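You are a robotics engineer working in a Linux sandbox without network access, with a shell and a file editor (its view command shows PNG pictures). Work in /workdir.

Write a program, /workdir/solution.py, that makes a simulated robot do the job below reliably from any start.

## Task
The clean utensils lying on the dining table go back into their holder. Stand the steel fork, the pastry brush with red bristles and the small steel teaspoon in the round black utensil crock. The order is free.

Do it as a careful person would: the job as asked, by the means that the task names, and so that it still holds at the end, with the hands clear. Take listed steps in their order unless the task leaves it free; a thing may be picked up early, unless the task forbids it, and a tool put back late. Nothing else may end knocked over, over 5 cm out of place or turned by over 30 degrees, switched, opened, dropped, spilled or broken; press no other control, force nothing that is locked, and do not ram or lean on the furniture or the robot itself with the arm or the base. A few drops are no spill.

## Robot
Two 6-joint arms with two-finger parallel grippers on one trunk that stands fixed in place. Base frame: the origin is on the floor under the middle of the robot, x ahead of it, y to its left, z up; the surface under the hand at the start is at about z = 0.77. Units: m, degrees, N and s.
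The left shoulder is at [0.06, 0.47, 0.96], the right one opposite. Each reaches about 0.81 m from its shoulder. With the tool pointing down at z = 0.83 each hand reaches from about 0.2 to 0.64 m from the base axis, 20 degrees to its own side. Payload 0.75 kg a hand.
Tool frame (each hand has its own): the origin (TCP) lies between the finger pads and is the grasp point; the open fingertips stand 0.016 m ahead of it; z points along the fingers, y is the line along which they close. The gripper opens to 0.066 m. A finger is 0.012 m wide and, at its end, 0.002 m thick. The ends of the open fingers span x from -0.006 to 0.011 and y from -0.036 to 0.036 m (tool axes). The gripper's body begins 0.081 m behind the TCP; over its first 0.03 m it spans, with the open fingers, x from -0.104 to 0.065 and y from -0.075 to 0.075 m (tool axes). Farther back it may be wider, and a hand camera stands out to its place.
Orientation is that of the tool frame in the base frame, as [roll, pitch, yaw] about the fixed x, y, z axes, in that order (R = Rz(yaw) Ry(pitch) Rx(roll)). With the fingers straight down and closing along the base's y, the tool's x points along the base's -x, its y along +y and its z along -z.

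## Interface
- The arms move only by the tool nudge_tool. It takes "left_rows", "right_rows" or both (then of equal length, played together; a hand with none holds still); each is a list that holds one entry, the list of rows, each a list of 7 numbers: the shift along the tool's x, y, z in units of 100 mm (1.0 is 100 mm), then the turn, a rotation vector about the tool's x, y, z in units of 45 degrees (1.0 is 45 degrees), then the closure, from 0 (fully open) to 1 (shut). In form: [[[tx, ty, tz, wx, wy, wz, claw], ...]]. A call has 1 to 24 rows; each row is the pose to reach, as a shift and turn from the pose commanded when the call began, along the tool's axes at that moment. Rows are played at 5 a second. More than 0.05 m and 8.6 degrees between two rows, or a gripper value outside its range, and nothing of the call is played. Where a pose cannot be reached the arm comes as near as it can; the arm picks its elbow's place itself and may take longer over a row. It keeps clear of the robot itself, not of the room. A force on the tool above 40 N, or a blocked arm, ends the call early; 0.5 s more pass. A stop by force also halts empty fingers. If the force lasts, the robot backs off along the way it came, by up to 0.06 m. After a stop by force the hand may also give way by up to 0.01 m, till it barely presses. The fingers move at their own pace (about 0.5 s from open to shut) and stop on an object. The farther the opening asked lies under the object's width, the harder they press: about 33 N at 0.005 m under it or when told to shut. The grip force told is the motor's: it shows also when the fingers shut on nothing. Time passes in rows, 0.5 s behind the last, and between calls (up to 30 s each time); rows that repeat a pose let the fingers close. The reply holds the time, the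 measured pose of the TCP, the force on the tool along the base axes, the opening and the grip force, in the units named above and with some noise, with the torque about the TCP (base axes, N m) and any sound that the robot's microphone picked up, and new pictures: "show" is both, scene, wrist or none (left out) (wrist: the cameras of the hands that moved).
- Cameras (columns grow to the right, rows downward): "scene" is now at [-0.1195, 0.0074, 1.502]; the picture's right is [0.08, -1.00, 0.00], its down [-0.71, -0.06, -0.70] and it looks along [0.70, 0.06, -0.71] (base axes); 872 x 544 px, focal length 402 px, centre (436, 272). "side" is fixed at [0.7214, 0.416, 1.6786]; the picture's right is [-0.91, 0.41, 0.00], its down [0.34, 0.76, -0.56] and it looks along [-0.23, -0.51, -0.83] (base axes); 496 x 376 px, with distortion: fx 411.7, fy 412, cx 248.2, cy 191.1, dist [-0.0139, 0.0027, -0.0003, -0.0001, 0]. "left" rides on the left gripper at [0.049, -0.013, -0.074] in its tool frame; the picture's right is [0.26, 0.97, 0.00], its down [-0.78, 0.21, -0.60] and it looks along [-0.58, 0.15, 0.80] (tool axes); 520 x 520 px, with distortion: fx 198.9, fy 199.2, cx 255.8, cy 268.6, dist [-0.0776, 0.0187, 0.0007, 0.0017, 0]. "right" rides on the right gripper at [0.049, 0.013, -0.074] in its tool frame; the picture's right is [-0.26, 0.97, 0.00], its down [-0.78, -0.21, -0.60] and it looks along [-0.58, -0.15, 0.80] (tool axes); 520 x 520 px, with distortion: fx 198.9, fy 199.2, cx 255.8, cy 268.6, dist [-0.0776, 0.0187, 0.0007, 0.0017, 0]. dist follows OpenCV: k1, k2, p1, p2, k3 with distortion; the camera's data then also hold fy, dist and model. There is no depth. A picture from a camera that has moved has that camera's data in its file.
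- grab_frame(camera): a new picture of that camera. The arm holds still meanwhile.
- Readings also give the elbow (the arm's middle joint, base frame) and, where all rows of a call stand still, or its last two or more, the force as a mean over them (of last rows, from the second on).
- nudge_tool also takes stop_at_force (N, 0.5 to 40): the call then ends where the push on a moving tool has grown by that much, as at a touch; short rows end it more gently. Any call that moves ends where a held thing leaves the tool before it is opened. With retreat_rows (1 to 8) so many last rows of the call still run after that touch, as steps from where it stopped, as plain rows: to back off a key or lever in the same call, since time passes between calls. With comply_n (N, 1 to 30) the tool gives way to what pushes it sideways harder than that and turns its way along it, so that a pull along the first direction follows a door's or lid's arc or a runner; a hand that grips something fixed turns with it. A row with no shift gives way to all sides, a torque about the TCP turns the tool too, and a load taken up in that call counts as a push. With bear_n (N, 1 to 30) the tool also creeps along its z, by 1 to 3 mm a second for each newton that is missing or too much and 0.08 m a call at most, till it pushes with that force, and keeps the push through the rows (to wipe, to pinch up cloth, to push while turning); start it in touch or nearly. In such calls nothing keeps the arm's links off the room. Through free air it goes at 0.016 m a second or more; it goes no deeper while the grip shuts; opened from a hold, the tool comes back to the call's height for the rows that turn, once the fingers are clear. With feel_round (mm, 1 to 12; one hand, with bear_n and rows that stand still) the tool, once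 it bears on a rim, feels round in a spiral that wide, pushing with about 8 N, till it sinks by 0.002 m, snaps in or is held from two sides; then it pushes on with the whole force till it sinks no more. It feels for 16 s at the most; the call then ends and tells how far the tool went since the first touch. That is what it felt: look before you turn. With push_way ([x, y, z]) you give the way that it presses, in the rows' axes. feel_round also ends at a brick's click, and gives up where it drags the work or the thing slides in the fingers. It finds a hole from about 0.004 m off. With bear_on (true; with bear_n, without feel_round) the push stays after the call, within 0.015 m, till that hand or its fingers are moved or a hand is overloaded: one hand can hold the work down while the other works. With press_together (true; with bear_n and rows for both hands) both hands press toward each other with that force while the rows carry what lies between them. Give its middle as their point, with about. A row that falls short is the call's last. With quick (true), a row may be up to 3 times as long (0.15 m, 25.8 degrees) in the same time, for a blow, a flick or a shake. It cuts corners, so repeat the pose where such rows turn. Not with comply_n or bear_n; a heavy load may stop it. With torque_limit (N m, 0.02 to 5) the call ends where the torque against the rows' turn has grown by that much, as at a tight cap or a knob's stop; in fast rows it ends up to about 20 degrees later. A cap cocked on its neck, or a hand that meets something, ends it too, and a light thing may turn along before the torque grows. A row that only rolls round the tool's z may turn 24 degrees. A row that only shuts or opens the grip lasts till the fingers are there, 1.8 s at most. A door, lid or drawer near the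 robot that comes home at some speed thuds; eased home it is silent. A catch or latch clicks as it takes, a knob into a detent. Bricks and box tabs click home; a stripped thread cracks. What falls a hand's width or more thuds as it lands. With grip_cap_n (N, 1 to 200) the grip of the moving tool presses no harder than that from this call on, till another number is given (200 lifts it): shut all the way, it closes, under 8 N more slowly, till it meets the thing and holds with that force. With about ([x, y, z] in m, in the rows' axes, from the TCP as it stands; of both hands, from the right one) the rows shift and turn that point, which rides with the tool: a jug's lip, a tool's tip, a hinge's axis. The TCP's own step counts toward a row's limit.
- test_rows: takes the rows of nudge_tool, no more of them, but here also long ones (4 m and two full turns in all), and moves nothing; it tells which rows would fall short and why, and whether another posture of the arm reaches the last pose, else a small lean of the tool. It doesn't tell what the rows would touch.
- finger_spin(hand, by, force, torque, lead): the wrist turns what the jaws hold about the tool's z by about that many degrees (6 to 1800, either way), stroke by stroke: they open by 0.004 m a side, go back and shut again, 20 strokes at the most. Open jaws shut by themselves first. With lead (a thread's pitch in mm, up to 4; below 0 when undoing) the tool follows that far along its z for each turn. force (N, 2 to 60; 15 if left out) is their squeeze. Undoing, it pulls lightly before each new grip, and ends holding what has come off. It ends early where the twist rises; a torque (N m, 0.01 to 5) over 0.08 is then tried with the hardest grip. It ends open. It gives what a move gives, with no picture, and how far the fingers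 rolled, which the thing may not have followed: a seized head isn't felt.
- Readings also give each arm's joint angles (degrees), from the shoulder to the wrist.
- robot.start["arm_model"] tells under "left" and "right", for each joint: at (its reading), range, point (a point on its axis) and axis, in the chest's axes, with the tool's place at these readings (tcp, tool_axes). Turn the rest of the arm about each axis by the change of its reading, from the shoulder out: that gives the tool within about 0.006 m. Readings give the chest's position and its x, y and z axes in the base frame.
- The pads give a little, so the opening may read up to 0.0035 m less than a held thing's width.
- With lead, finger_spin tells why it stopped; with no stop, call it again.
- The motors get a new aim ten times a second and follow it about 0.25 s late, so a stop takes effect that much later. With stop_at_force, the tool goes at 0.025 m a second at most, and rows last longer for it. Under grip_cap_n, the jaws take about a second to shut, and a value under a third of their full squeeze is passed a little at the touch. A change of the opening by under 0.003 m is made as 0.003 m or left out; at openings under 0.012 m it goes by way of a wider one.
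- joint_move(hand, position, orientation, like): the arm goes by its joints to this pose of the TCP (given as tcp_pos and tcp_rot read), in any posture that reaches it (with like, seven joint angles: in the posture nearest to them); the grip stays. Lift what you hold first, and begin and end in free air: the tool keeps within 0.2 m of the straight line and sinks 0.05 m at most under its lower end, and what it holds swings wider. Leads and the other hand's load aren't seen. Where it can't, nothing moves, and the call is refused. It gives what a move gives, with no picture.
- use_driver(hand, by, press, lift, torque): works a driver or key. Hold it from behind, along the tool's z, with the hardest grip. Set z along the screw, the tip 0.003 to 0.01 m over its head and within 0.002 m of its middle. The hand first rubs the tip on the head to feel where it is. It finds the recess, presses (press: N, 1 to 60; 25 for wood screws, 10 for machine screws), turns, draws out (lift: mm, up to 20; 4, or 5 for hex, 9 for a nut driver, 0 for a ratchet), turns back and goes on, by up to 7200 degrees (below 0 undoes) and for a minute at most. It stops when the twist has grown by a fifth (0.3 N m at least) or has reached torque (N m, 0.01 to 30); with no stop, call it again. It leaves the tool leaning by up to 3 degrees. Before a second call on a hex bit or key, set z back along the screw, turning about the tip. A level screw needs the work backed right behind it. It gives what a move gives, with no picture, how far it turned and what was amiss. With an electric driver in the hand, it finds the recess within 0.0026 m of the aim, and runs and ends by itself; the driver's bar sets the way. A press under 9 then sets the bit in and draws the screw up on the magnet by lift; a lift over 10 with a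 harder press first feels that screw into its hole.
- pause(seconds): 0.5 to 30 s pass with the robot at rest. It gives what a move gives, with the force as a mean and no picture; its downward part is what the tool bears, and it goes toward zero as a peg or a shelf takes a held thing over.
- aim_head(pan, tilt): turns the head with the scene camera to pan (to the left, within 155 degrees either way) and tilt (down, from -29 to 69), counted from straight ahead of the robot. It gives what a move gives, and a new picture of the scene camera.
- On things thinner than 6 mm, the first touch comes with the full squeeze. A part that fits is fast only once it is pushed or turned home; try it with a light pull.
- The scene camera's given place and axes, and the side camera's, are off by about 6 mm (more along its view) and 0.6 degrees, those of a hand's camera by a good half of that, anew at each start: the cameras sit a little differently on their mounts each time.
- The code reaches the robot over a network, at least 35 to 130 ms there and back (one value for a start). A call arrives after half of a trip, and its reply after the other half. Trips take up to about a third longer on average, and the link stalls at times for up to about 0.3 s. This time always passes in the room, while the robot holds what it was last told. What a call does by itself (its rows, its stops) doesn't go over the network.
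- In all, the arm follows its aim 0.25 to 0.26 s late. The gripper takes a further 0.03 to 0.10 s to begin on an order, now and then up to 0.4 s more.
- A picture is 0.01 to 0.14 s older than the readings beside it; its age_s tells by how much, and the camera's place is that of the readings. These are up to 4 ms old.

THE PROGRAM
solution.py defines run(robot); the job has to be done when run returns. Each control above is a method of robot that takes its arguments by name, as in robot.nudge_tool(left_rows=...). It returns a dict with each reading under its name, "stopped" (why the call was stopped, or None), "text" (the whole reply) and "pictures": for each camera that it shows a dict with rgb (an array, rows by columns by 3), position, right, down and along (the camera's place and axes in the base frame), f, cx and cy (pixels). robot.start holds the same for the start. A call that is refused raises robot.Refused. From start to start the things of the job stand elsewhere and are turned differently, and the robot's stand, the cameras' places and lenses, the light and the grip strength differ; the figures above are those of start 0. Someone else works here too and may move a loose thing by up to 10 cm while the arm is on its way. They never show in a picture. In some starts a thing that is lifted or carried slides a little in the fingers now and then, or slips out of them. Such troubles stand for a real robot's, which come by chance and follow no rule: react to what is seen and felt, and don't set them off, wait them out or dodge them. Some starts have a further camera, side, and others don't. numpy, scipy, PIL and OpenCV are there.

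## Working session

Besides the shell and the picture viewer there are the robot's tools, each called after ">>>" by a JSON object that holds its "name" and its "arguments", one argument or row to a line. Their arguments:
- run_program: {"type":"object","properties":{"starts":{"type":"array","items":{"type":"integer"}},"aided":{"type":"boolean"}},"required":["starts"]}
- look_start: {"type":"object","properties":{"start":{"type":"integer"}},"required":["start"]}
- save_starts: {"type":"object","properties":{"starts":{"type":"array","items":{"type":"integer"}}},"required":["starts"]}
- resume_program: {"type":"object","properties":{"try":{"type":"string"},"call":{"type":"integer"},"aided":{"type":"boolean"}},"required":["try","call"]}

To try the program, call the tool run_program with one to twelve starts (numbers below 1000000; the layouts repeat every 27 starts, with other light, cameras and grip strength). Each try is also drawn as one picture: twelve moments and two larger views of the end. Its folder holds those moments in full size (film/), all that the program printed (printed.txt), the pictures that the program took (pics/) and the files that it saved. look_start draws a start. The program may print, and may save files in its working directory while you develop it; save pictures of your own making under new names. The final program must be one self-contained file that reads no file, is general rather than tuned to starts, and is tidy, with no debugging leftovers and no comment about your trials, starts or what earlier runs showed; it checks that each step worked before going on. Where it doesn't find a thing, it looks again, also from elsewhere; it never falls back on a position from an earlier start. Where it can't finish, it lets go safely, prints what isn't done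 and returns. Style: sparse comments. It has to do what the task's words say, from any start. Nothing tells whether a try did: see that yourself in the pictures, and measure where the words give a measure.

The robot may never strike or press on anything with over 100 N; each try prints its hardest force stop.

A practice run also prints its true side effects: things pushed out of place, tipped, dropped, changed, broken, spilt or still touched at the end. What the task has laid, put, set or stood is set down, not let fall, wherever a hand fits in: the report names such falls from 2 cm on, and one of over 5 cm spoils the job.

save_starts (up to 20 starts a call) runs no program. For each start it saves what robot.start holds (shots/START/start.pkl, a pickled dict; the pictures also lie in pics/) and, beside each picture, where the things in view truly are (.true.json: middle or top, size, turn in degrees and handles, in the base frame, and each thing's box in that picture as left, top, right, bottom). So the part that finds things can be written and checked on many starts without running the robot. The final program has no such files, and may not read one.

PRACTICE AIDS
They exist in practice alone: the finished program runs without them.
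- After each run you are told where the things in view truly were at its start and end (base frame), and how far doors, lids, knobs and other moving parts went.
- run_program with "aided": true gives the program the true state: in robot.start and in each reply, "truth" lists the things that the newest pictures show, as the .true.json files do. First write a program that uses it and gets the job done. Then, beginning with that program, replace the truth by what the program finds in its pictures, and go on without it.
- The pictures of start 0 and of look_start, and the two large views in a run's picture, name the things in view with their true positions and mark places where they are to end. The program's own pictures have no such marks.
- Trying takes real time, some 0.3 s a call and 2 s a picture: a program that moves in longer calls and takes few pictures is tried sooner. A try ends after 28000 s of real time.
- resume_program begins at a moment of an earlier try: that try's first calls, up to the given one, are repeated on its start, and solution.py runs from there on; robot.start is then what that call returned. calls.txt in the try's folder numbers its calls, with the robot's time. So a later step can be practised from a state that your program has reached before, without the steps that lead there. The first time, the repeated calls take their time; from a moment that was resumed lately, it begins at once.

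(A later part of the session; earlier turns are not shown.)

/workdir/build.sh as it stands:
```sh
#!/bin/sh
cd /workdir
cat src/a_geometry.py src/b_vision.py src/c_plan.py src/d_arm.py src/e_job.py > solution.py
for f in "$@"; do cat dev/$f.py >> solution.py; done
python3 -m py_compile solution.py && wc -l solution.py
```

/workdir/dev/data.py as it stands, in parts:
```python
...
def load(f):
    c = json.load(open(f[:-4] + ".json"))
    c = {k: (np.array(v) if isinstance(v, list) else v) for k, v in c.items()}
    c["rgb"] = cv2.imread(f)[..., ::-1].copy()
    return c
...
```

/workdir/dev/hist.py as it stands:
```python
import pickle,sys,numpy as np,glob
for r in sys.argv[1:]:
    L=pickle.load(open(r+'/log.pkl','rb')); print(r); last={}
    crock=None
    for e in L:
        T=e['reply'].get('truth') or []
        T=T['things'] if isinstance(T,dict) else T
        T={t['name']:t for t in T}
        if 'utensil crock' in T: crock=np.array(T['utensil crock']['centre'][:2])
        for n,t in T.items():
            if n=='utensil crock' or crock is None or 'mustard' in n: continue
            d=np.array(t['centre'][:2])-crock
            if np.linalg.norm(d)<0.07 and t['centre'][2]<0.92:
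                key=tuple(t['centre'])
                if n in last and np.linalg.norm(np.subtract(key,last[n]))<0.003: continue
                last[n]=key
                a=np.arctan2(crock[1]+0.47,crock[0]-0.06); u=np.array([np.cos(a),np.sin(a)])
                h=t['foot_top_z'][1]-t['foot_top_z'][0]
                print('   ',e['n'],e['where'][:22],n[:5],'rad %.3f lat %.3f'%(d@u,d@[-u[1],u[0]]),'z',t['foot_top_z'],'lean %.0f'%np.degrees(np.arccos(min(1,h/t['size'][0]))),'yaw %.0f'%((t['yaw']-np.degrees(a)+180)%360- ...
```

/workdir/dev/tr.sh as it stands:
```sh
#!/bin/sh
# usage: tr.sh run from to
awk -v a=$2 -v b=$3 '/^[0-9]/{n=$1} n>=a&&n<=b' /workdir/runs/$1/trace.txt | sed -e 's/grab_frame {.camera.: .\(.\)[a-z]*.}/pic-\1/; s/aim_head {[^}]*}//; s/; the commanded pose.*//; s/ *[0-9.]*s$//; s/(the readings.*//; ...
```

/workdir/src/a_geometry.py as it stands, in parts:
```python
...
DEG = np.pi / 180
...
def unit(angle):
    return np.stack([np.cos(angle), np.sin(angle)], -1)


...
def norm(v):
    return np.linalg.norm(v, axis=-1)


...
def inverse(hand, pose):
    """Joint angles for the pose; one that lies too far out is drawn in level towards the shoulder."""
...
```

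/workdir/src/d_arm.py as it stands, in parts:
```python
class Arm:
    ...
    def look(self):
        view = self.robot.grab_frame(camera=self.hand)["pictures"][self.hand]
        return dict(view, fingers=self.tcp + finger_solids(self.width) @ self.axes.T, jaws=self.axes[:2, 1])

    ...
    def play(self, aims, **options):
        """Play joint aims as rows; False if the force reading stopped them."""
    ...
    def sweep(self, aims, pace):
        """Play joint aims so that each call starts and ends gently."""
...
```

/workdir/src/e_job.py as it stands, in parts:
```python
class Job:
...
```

```bash
cd /workdir; python3 dev/hist.py runs/024_start224 runs/024_start226 runs/024_start218 runs/024_start240; dev/tr.sh 024_start224 0 40
```

```text
runs/024_start224
    26 advance>stand>move teasp rad -0.026 lat 0.033 z [0.853, 0.98] lean 12 yaw -46 tilt 106
    28 advance>stand>let_go>g teasp rad 0.006 lat 0.007 z [0.774, 0.832] lean 64 yaw 148 tilt 24
    58 advance>stand>move fork rad -0.005 lat -0.043 z [0.811, 0.985] lean 15 yaw 34 tilt 107
    60 advance>stand>let_go>g fork rad -0.029 lat -0.035 z [0.774, 0.945] lean 18 yaw -4 tilt 110
    86 advance>stand>move pastr rad -0.007 lat 0.036 z [0.802, 1.007] lean 6 yaw -46 tilt 102
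    88 advance>stand>let_go>g pastr rad -0.014 lat 0.046 z [0.796, 0.999] lean 10 yaw -48 tilt 108
runs/024_start226
    63 advance>stand>move teasp rad -0.005 lat -0.055 z [0.827, 0.956] lean 7 yaw 69 tilt 79
    65 advance>stand>settle>m teasp rad -0.015 lat -0.049 z [0.822, 0.951] lean 7 yaw 72 tilt 79
    66 advance>stand>move teasp rad -0.013 lat -0.046 z [0.802, 0.931] lean 7 yaw 69 tilt 78
    68 advance>stand>let_go>g teasp rad -0.001 lat -0.053 z [0.774, 0.903] lean 7 yaw 123 tilt 78
    102 advance>stand>move fork rad 0.018 lat 0.037 z [0.813, 0.994] lean 0 yaw 103 tilt 92
    104 advance>stand>move fork rad 0.020 lat 0.038 z [0.788, 0.969] lean 0 yaw 104 tilt 92
    106 advance>stand>let_go>g fork rad 0.015 lat 0.039 z [0.774, 0.954] lean 0 yaw 97 tilt 92
    150 advance>stand>move pastr rad -0.032 lat -0.004 z [0.801, 0.999] lean 16 yaw 51 tilt 111
    152 advance>stand>let_go>g pastr rad -0.036 lat -0.006 z [0.774, 0.97] lean 18 yaw 49 tilt 111
runs/024_start218
    122 advance>stand>move teasp rad -0.029 lat -0.004 z [0.852, 0.981] lean 7 yaw 15 tilt 101
    125 advance>stand>move teasp rad -0.030 lat -0.011 z [0.841, 0.97] lean 7 yaw 16 tilt 101
    127 advance>stand>let_go>g teasp rad -0.025 lat -0.044 z [0.774, 0.902] lean 10 yaw 109 tilt 104
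    193 advance>stand>settle>m fork rad -0.011 lat 0.032 z [0.815, 0.996] lean 0 yaw -46 tilt 97
    194 advance>stand>settle>m fork rad -0.011 lat 0.032 z [0.821, 1.002] lean 0 yaw -42 tilt 97
    195 advance>stand>move fork rad -0.011 lat 0.034 z [0.814, 0.994] lean 0 yaw -35 tilt 98
    197 advance>stand>let_go>g fork rad -0.040 lat 0.019 z [0.774, 0.946] lean 17 yaw 14 tilt 109
    290 advance>stand>move pastr rad 0.004 lat -0.013 z [0.796, 0.998] lean 11 yaw 29 tilt 106
    292 advance>stand>let_go>g pastr rad -0.008 lat -0.027 z [0.774, 0.963] lean 23 yaw 36 tilt 117
runs/024_start240
    52 advance>stand>let_go>g teasp rad -0.043 lat 0.001 z [0.774, 0.896] lean 20 yaw 26 tilt 113
    149 advance>stand>move fork rad -0.003 lat -0.031 z [0.821, 0.997] lean 12 yaw 21 tilt 104
    151 advance>stand>settle>m fork rad -0.013 lat -0.027 z [0.817, 0.993] lean 12 yaw 24 tilt 104
    152 advance>stand>settle>m fork rad -0.014 lat -0.026 z [0.822, 0.999] lean 10 yaw 23 tilt 104
    153 advance>stand>move fork rad -0.013 lat -0.026 z [0.805, 0.981] lean 12 yaw 22 tilt 104
    155 advance>stand>let_go>g fork rad -0.017 lat -0.041 z [0.774, 0.949] lean 14 yaw 35 tilt 105
    201 advance>stand>move pastr rad -0.008 lat 0.027 z [0.809, 1.015] lean 0 yaw -36 tilt 100
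    203 advance>stand>settle>m pastr rad -0.010 lat 0.036 z [0.812, 1.019] lean 0 yaw -39 tilt 99
    204 advance>stand>move pastr rad -0.009 lat 0.037 z [0.792, 0.998] lean 0 yaw -38 tilt 99
    206 advance>stand>let_go>g pastr rad -0.021 lat 0.040 z [0.774, 0.976] lean 11 yaw -27 tilt 105

1 clear_hands>rest_at>hop r t2 r0 [0.2732 -0.4491 1.1169] h-0 t-1.0 l0.1 F15 w0.0661 g0
2 clear_hands>rest_at>hop l t4 r0 [0.2732 0.4484 1.1160] h-0 t-1.1 l0.1 F12 w0.0661 g0
3 survey te [0.579, 0.228, 0.772] y-16 z[0.77, 0.775]
# survey [ 0.687 -0.0665] {te(0.570 0.235 y-14 s0.62) fo(0.452 -0.077 y97 s0.65) pa(0.544 0.087 y-95 s0.66)} 0.6097
# plan 6.7673 l c6.8 [0.5235 0.2462 0.7739 h-14 t20] te in14.0 b70 op35 sl12 None None
4 advance>stand>pick>sight>travel l t14 r16 [0.5231 0.2465 0.8653] h-14 t20.1 l-0.1 F13 w0.0661 g0 miss [-0.4 0.4 1.3] 
5 advance>stand>pick>sight>look pic-l te [0.579, 0.228, 0.772] y-16 z[0.77, 0.775]
# sight (0.579 0.223 y-13 s0.63)
# refit l c6.7 [0.5323 0.2338 0.7739 h-13 t20] te in14.0 b70 op35 sl12
6 advance>stand>pick>move l t18 r8 [0.5318 0.2343 0.8040] h-14 t20.0 l0.1 F6 w0.0350 g0 miss [-0.5 0.5 0.1] 
7 advance>stand>pick>look_closely>look pic-l te [0.579, 0.228, 0.772] y-16 z[0.77, 0.775]
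# closely (0.579 0.225 y-13 s0.61)
# refit l c6.7 [0.5317 0.2359 0.7739 h-13 t20] te in14.0 b70 op35 sl12
8 advance>stand>pick>settle>move l t19 r3 [0.5308 0.2358 0.7918] h-13 t20.0 l-0.2 F6 w0.0350 g0 miss [-1. -0.2 -0.1] 
9 advance>stand>pick>touch_down>move l t20 r4 [0.5310 0.2369 0.7770] h-13 t19.9 l0.1 F6 w0.0350 g0 miss [-0.8 0.9 0.1] 
10 advance>stand>pick>touch_down l t22 r3 [0.5311 0.2370 0.7762] h-13 t19.9 l0.1 F12 w0.0350 g0
11 advance>stand>pick>touch_down l t22 r2 [0.5310 0.2371 0.7762] h-13 t19.9 l0.1 F9 w0.0350 g0
12 advance>stand>pick>look_closely>look pic-l te [0.579, 0.228, 0.772] y-16 z[0.77, 0.775]
# closely (0.576 0.226 y-13 s0.53)
# touch 0.0013 0.0001 0.0023
13 advance>stand>pick>grip l t24 r3 [0.5302 0.2360 0.7759] h-13 t19.8 l0.0 F6 w0.0110 g31
14 advance>stand>pick>move l t26 r7 [0.5302 0.2365 0.8136] h-13 t19.3 l0.0 F9 w0.0106 g31 miss [-0. 0.4 -2.3] 
# release c6.8 [0.6399 -0.0455 0.9597 h156 t-86] foot[-18. 8.] head[-59. 26.] te in15.3 b70
15 advance>stand>travel l t30 r18 [0.5663 0.2115 0.8879] h-60 t18.2 l34.5 F8 w0.0106 g31
16 advance>stand>travel l t34 r18 [0.5794 0.1533 0.9920] h-142 t-38.1 l51.2 F9 w0.0106 g31
17 advance>stand>travel l t39 r18 [0.5485 0.0759 1.1061] h162 t-80.5 l13.8 F8 w0.0106 g31
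18 advance>stand>travel l t43 r18 [0.6460 -0.0458 1.0833] h156 t-85.9 l0.2 F21 w0.0106 g31 miss [-0.5 -0.2 -1.9] 
19 advance>stand>crock_moved pic-s te [0.66, -0.051, 1.037] y-13 z[0.973, 1.101]
# crock [ 0.682 -0.0645] 0.4562
20 advance>stand>move l t46 r13 [0.6458 -0.0476 1.0051] h156 t-85.8 l0.2 F27 w0.0106 g31 miss [ 1.1 0.1 -4.8] 
21 advance>stand>look pic-l te [0.66, -0.054, 0.96] y-13 z[0.896, 1.024]
# rim None
22 advance>stand>crock_moved pic-s te [0.66, -0.054, 0.96] y-13 z[0.897, 1.024]
# crock [ 0.68 -0.0635] 0.3819
23 advance>stand>move l t49 r9 [0.6402 -0.0446 0.9767] h156 t-86.1 l0.2 F6 w0.0106 g31 miss [0.4 0.9 0.7] 
24 advance>stand>look pic-l te [0.655, -0.052, 0.932] y-14 z[0.869, 0.996]
# rim [ 0.691 -0.0795 0.936 ]
# release c6.9 [0.6366 -0.0553 0.9597 h156 t-86] foot[-18. 8.] head[-59. 26.] te in15.3 b70
25 advance>stand>settle>move l t50 r3 [0.6361 -0.0552 0.9743] h156 t-86.3 l0.0 F23 w0.0106 g31 miss [-0.4 0. 2.3] 
26 advance>stand>move l t52 r6 [0.6358 -0.0559 0.9604] h156 t-86.5 l0.1 F12 w0.0106 g31 miss [-0.7 -0.7 4.7] 
27 advance>stand>debug_look>look pic-l te [0.651, -0.063, 0.916] y-14 z[0.853, 0.98]
28 advance>stand>let_go>grip l t54 r3 [0.6361 -0.0556 0.9591] h156 t-86.5 l0.3 F22 w0.0217 g0
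29 advance>stand>move l t57 r15 [0.6348 -0.0566 1.0595] h156 t-86.4 l0.4 F9 w0.0217 g0 miss [-1.3 -1. 0.4] 
30 clear_hands>travel l t62 r19 [0.4687 0.1271 1.0717] h-165 t-69.8 l0.5 F16 w0.0217 g0
31 clear_hands>travel l t66 r19 [0.3680 0.2871 1.0967] h-83 t-35.2 l0.2 F19 w0.0217 g0
32 clear_hands>travel l t70 r19 [0.2675 0.4491 1.1202] h-0 t0.1 l-0.1 F13 w0.0217 g0 miss [-2.5 -0.9 0.2] 
33 clear_hands>rest_at>hop l t71 r0 [0.2681 0.4497 1.1195] h-0 t-0.0 l-0.1 F3 w0.0217 g0
34 survey te [0.691, -0.068, 0.803] y-180 z[0.774, 0.832]; fo [0.457, -0.088, 0.772] y97 z[0.77, 0.775]
# survey [ 0.687 -0.0665] {fo(0.452 -0.077 y97 s0.65) pa(0.544 0.087 y-95 s0.66)} 0.6070
# plan 1.4235 r c1.4 [0.4604 -0.1432 0.7743 h-83 t-25] fo in20.0 b-65 op35 sl12 None None
35 advance>stand>pick>sight>travel r t81 r19 [0.4605 -0.1442 0.8639] h-83 t-24.9 l0.3 F19 w0.0661 g0 miss [ 0.1 -1.1 -0.4] 
36 advance>stand>pick>sight>look pic-r te [0.691, -0.068, 0.803] y-180 z[0.774, 0.832]; fo [0.457, -0.088, 0.772] y97 z[0.77, 0.775]
# sight (0.448 -0.100 y101 s0.56)
# refit r c1.6 [0.4610 -0.1662 0.7743 h-82 t-25] fo in20.0 b-65 op36 sl12
37 advance>stand>pick>move r t85 r8 [0.4609 -0.1670 0.8057] h-82 t-25.0 l0.1 F7 w0.0361 g0 miss [-0.1 -0.8 1.4] 
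38 advance>stand>pick>look_closely>look pic-r te [0.691, -0.068, 0.803] y-180 z[0.774, 0.832]; fo [0.457, -0.088, 0.772] y97 z[0.77, 0.775]
# closely (0.441 -0.095 y102 s0.55)
# refit r c1.6 [0.4549 -0.1604 0.7743 h-81 t-25] fo in20.0 b-65 op36 sl12
39 advance>stand>pick>settle>move r t86 r3 [0.4543 -0.1605 0.7935] h-81 t-25.0 l0.1 F7 w0.0361 g0 miss [-0.5 -0.1 1.2] 
40 advance>stand>pick>touch_down>move r t87 r4 [0.4546 -0.1600 0.7777] h-81 t-25.0 l0.1 F8 w0.0361 g0 miss [-0.2 0.4 0.4] 
```

```bash
cd /workdir && cat > dev/land.py <<'E'
import pickle,sys,glob,numpy as np
def ends(t,c,L):
    y,ti=np.radians([t['yaw'],t['tilt']]); d=np.array([np.cos(y),np.sin(y)])*abs(np.cos(ti)); m=np.array(t['centre'][:2])-c
    return m+d*L/2,m-d*L/2,np.degrees(np.arcsin(abs(np.cos(ti))))
name=sys.argv[1]; Ln={'te':.13,'fo':.18,'pa':.206}[name]
for r in sorted(sum((glob.glob(a) for a in sys.argv[2:]),[])):
    try: L=pickle.load(open(r+'/log.pkl','rb'))
    except: continue
    seq=[];c=None;rel=None
    for e in L:
        T=e['reply'].get('truth') or []; T=T['things'] if isinstance(T,dict) else T; T={t['name'][:2]:t for t in T}
        if 'ut' in T: c=np.array(T['ut']['centre'][:2])
        if 'release' in e.get('data',{}): rel=e['data']['release']
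        if name in T and c is not None: seq.append((e,T[name],c,rel))
    for i,(e,t,c,rel) in enumerate(seq[:-1]):
        t2=seq[i+1][1]
        if np.linalg.norm(np.array(t['centre'][:2])-c)<0.07 and t['foot_top_z'][0]>0.777 and t2['foot_top_z'][0]<0.776 and t['foot_top_z'][0]<0.88:
            f,u,l=ends(t,c,Ln); w=(u-f)/np.linalg.norm(u-f); B=np.array([w,[-w[1],w[0]]])
            f2,u2,l2=ends(t2,seq[i+1][2],Ln); f3,u3,l3=ends(seq[-1][1],seq[-1][2],Ln)
            b=rel[1]['angle'] if rel and isinstance(rel[1],dict) else 0
            print(r[5:],'b%4.0f'%np.degrees(b),'fall %2.0f'%((t['foot_top_z'][0]-.774)*1e3),'lean %2.0f'%l,'foot',np.round(B@f*1e3).astype(int),'upper r%2.0f'%(np.linalg.norm(u)*1e3),'-> lean %2.0f'%l2,'dfoot',np.round(B@(f2-f)*1e3).astype(int),'upper',np.round(B@u2*1e3).astype(int),'end %2.0f'%l3,seq[i+1][0]['where'][-22:])
E
python3 dev/land.py te 'runs/01*' 'runs/02*'
```

```text
013_start108 b   0 fall 60 lean 40 foot [-59  -3] upper r25 -> lean 68 dfoot [ 4 21] upper [ 59 -22] end 68 stand>grip>play
013_start112 b   0 fall 74 lean 22 foot [-26   1] upper r22 -> lean 18 dfoot [1 2] upper [14  1] end 66 tand>_logged_move>move
013_start113 b   0 fall 75 lean 21 foot [-24   6] upper r24 -> lean 18 dfoot [-1 -4] upper [16  3] end 46 tand>_logged_move>move
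013_start119 b   0 fall  8 lean 21 foot [-32  -4] upper r15 -> lean 70 dfoot [-27  -6] upper [62 10] end 70 stand>grip>play
013_start132 b   0 fall 11 lean 12 foot [-15   1] upper r12 -> lean 65 dfoot [-43  10] upper [ 54 -26] end 65 stand>grip>play
014_start136 b  60 fall 30 lean  6 foot [22  9] upper r37 -> lean 15 dfoot [10  5] upper [42 46] end 15 stand>grip
014_start138 b  60 fall 18 lean  9 foot [17  7] upper r38 -> lean 23 dfoot [-1 -1] upper [ 63 -13] end 23 stand>grip
014_start145 b  60 fall 25 lean  8 foot [25 12] upper r45 -> lean 14 dfoot [3 3] upper [55 31] end 14 stand>grip
015_start162 b  54 fall 66 lean 16 foot [15 -2] upper r50 -> lean 17 dfoot [14  0] upper [64 13] end 17 stand>let_go>grip
015_start164 b  60 fall 66 lean  9 foot [32 10] upper r54 -> lean 10 dfoot [ 5 12] upper [59 29] end 10 stand>let_go>grip
015_start170 b  60 fall 60 lean 14 foot [8 5] upper r40 -> lean 19 dfoot [18 -6] upper [ 55 -31] end 19 stand>let_go>grip
015_start178 b  70 fall 23 lean 16 foot [  2 -11] upper r39 -> lean 22 dfoot [ 6 -5] upper [ 54 -32] end 22 stand>let_go>grip
015_start186 b -60 fall 71 lean 15 foot [24 -7] upper r58 -> lean 14 dfoot [14  6] upper [63 18] end 14 stand>let_go>grip
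016_start197 b  60 fall 66 lean 19 foot [-6  2] upper r36 -> lean 30 dfoot [ 4 -3] upper [ 61 -16] end 30 ance>stand>let_go>grip
016_start201 b  65 fall 42 lean 16 foot [16 -1] upper r52 -> lean 16 dfoot [11 -5] upper [63 -4] end 16 ance>stand>let_go>grip
016_start204 b  54 fall 41 lean 14 foot [32 -3] upper r64 -> lean 15 dfoot [ 8 -6] upper [ 47 -42] end 15 ance>stand>let_go>grip
016_start207 b -59 fall 32 lean 15 foot [28 -7] upper r62 -> lean 13 dfoot [10 -4] upper [ 54 -36] end 13 ance>stand>let_go>grip
016_start207 b -65 fall  8 lean  8 foot [37 27] upper r61 -> lean 13 dfoot [-8 -1] upper [59 28] end 13 ance>stand>let_go>grip
016_start208 b -55 fall 19 lean 17 foot [22 -7] upper r61 -> lean 15 dfoot [ 9 -5] upper [64 -6] end 14 ance>stand>let_go>grip
016_start213 b  64 fall 67 lean 19 foot [-7 -3] upper r36 -> lean 26 dfoot [15 11] upper [65  3] end 26 ance>stand>let_go>grip
016_start216 b  54 fall 67 lean 17 foot [17  2] upper r55 -> lean 16 dfoot [15 12] upper [66  3] end 16 ance>stand>let_go>grip
020_start206 b  60 fall 72 lean 19 foot [15 -6] upper r57 -> lean  0 dfoot [ 24 -18] upper [ 38 -24] end  0 ance>stand>let_go>grip
024_start218 b  60 fall 67 lean 11 foot [20  2] upper r44 -> lean 14 dfoot [17 18] upper [35 51] end 14 ance>stand>let_go>grip
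024_start221 b  54 fall 39 lean 15 foot [20 -2] upper r54 -> lean 14 dfoot [ 8 11] upper [57 20] end 14 ance>stand>let_go>grip
024_start224 b  70 fall 79 lean 16 foot [23 -4] upper r59 -> lean 66 dfoot [36 10] upper [-56 -23] end 66 ance>stand>let_go>grip
024_start226 b  55 fall 28 lean 12 foot [34  5] upper r61 -> lean 12 dfoot [8 3] upper [58 30] end 11 ance>stand>let_go>grip
024_start227 b  54 fall 29 lean 16 foot [17 -3] upper r53 -> lean 15 dfoot [ 8 -7] upper [ 58 -19] end 15 ance>stand>let_go>grip
024_start228 b  59 fall 39 lean 10 foot [17 -2] upper r39 -> lean 21 dfoot [-1  1] upper [62 -5] end 21 ance>stand>let_go>grip
024_start233 b  60 fall 67 lean 16 foot [23  0] upper r58 -> lean 11 dfoot [13  8] upper [54 26] end 11 ance>stand>let_go>grip
024_start240 b  54 fall 87 lean 22 foot [18 -3] upper r66 -> lean 23 dfoot [5 1] upper [54 38] end 23 ance>stand>let_go>grip
```

```bash
cd /workdir && sed -n 24,30p runs/024_start224/calls.txt | cut -c1-200; dev/tr.sh 024_start218 120 127; dev/tr.sh 024_start233 40 80 | grep -B3 let_go; cat > dev/e11.py <<'E'


def _exp(robot):
    job = Job(robot)
    arm = min(job.arms.values(), key=lambda a: a.width)
    arm.opening = 0.066
    arm.play([arm.aim] * 3)
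    robot.pause(seconds=1.0)
    arm.look()


_run = _exp
E
./build.sh harness e11
```

```text
24 49.1 s grab_frame
25 50.5 s nudge_tool
26 52.3 s nudge_tool
27 52.3 s grab_frame
28 53.7 s nudge_tool
29 57.2 s nudge_tool
30 61.7 s nudge_tool

120 advance>stand>move r t246 r11 [0.7594 -0.2618 1.0070] h-138 t-75.5 l0.0 F22 w0.0109 g34 miss [-1.2 1.2 -0.1] 
121 advance>stand>look pic-r te [0.767, -0.248, 0.955] y30 z[0.89, 1.02]
# rim [ 0.7765 -0.218 0.9385]
# release c5.6 [0.7410 -0.2573 0.9549 h-132 t-76] foot[-13. -15.] head[-43. -48.] te in15.2 b60
122 advance>stand>move r t249 r10 [0.7403 -0.2569 0.9694] h-132 t-75.7 l0.5 F6 w0.0109 g33 miss [-0.7 0.4 -0.9] 
123 advance>stand>look pic-r te [0.746, -0.242, 0.916] y34 z[0.852, 0.981]
# rim [ 0.7765 -0.2254 0.943 ]
# release c5.2 [0.7421 -0.2636 0.9549 h-132 t-76] foot[-13. -15.] head[-43. -48.] te in15.2 b60
124 advance>stand>settle>move r t251 r6 [0.7420 -0.2631 0.9731] h-132 t-75.6 l-0.2 F7 w0.0109 g33 miss [-0.1 0.5 -1.7] 
125 advance>stand>move r t254 r13 [0.7414 -0.2640 0.9583] h-132 t-75.6 l0.2 F5 w0.0109 g34 miss [-0.8 -0.4 0.4] 
126 advance>stand>debug_look>look pic-r te [0.747, -0.249, 0.905] y35 z[0.841, 0.97]
127 advance>stand>let_go>grip r t256 r3 [0.7414 -0.2643 0.9573] h-132 t-75.6 l-0.1 F6 w0.0218 g0

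40 advance>relay>lay_down>let_go>grip l t84 r3 [0.3798 -0.0016 0.7685] h90 t-25.3 l-0.0 F8 w0.0362 g0
--
# release c3.2 [0.7025 -0.1369 0.9233 h-168 t-44] foot[12. 2.] head[64. 14.] te in19.3 b60
65 advance>stand>move r t137 r7 [0.7020 -0.1366 0.9234] h-168 t-43.8 l-0.2 F8 w0.0108 g33 miss [-0.6 0.3 -0.4] 
66 advance>stand>debug_look>look pic-r te [0.697, -0.129, 0.904] y-172 z[0.841, 0.967]
67 advance>stand>let_go>grip r t139 r3 [0.7021 -0.1369 0.9213] h-168 t-43.8 l-0.3 F19 w0.0216 g0
1262 solution.py
```

>>> {"name": "resume_program", "arguments": {
  "try": "runs/024_start224",
  "call": 26,
  "aided": true
}}

```text
start 224: the program ran to its end; ended at 55 s after 3 calls; force stops 0; side effects: none; picture: runs/025_start224/film.png
truly, at the start (base frame, m): teaspoon middle [0.579, 0.228, 0.772], turned -16.0 degrees; utensil crock middle [0.69, -0.077, 0.855], turned -67.0 degrees; pastry brush middle [0.551, 0.075, 0.776], turned -96.0 degrees; fork middle [0.457, -0.088, 0.772], turned 97.0 degrees
truly, at the end (base frame, m): teaspoon middle [0.691, -0.068, 0.803], turned -180.0 degrees; utensil crock middle [0.69, -0.077, 0.855], turned -67.0 degrees; pastry brush middle [0.551, 0.075, 0.776], turned -96.0 degrees; fork middle [0.457, -0.088, 0.772], turned 97.0 degrees; mustard bottle middle [0.77, 0.088, 0.812], turned -180.0 degrees
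```

```bash
cd /workdir && cat > dev/v.sh <<'E'
#!/bin/sh
# usage: v.sh towards_wall_mm up_mm extra_lean_deg
cat > /workdir/dev/e11.py <<F


def _exp(robot):
    job = Job(robot)
    arm = min(job.arms.values(), key=lambda a: a.width)
    arm.opening = 0
    p = arm.pose
    sign = 1 if p[4] < -60 * DEG or 0 < p[4] < 60 * DEG else -1
    q0 = inverse(arm.hand, p)
    q1 = inverse(arm.hand, p + [*sign * $1 / 1000 * unit(p[3]), $2 / 1000, 0, -sign * $3 * DEG, 0])
    arm.sweep([arm.aim + q1 - q0], 0.2)
    arm.look()
    arm.opening = arm.width + 0.011
    arm.play([arm.aim] * 3)
    arm.look()


_run = _exp
F
/workdir/build.sh harness e11 >/dev/null
E
chmod +x dev/v.sh; dev/v.sh -10 0 0
```

```text
(no output)
```

>>> {"name": "resume_program", "arguments": {
  "try": "runs/024_start224",
  "call": 26,
  "aided": true
}}

```text
start 224: the program ran to its end; ended at 56 s after 4 calls; force stops 0; side effects: none; picture: runs/026_start224/film.png
truly, at the start (base frame, m): teaspoon middle [0.579, 0.228, 0.772], turned -16.0 degrees; utensil crock middle [0.69, -0.077, 0.855], turned -67.0 degrees; pastry brush middle [0.551, 0.075, 0.776], turned -96.0 degrees; fork middle [0.457, -0.088, 0.772], turned 97.0 degrees
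truly, at the end (base frame, m): teaspoon middle [0.651, -0.057, 0.839], turned -19.0 degrees; utensil crock middle [0.69, -0.077, 0.855], turned -67.0 degrees; pastry brush middle [0.551, 0.075, 0.776], turned -96.0 degrees; fork middle [0.457, -0.088, 0.772], turned 97.0 degrees; mustard bottle middle [0.77, 0.088, 0.812], turned -180.0 degrees
```

```bash
cd /workdir && dev/v.sh 0 -8 0
```

```text
(no output)
```

>>> {"name": "resume_program", "arguments": {
  "try": "runs/024_start224",
  "call": 26,
  "aided": true
}}

```text
start 224: the program ran to its end; ended at 55 s after 4 calls; force stops 0; side effects: none; picture: runs/027_start224/film.png
truly, at the start (base frame, m): teaspoon middle [0.579, 0.228, 0.772], turned -16.0 degrees; utensil crock middle [0.69, -0.077, 0.855], turned -67.0 degrees; pastry brush middle [0.551, 0.075, 0.776], turned -96.0 degrees; fork middle [0.457, -0.088, 0.772], turned 97.0 degrees
truly, at the end (base frame, m): teaspoon middle [0.688, -0.081, 0.803], turned 149.0 degrees; utensil crock middle [0.69, -0.077, 0.855], turned -67.0 degrees; pastry brush middle [0.551, 0.075, 0.776], turned -96.0 degrees; fork middle [0.457, -0.088, 0.772], turned 97.0 degrees; mustard bottle middle [0.77, 0.088, 0.812], turned -180.0 degrees
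```

```bash
cd /workdir && dev/v.sh 0 0 6
```

```text
(no output)
```

>>> {"name": "resume_program", "arguments": {
  "try": "runs/024_start224",
  "call": 26,
  "aided": true
}}

```text
start 224: the program ran to its end; ended at 56 s after 4 calls; force stops 0; side effects: none; picture: runs/028_start224/film.png
truly, at the start (base frame, m): teaspoon middle [0.579, 0.228, 0.772], turned -16.0 degrees; utensil crock middle [0.69, -0.077, 0.855], turned -67.0 degrees; pastry brush middle [0.551, 0.075, 0.776], turned -96.0 degrees; fork middle [0.457, -0.088, 0.772], turned 97.0 degrees
truly, at the end (base frame, m): teaspoon middle [0.701, -0.046, 0.832], turned -151.0 degrees; utensil crock middle [0.69, -0.077, 0.855], turned -67.0 degrees; pastry brush middle [0.551, 0.075, 0.776], turned -96.0 degrees; fork middle [0.457, -0.088, 0.772], turned 97.0 degrees; mustard bottle middle [0.77, 0.088, 0.812], turned -180.0 degrees
```

```bash
cd /workdir; python3 dev/land.py te 'runs/02[5-9]*'
```

```text
026_start224 b   0 fall 76 lean 16 foot [16 -1] upper r52 -> lean  8 dfoot [17 -8] upper [ 51 -12] end  8 _exp
027_start224 b   0 fall 71 lean 16 foot [23 -4] upper r59 -> lean 66 dfoot [34 -9] upper [-56  22] end 66 _exp
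028_start224 b   0 fall 80 lean 22 foot [13 -1] upper r62 -> lean 29 dfoot [  7 -10] upper [-24 -55] end 29 _exp
```

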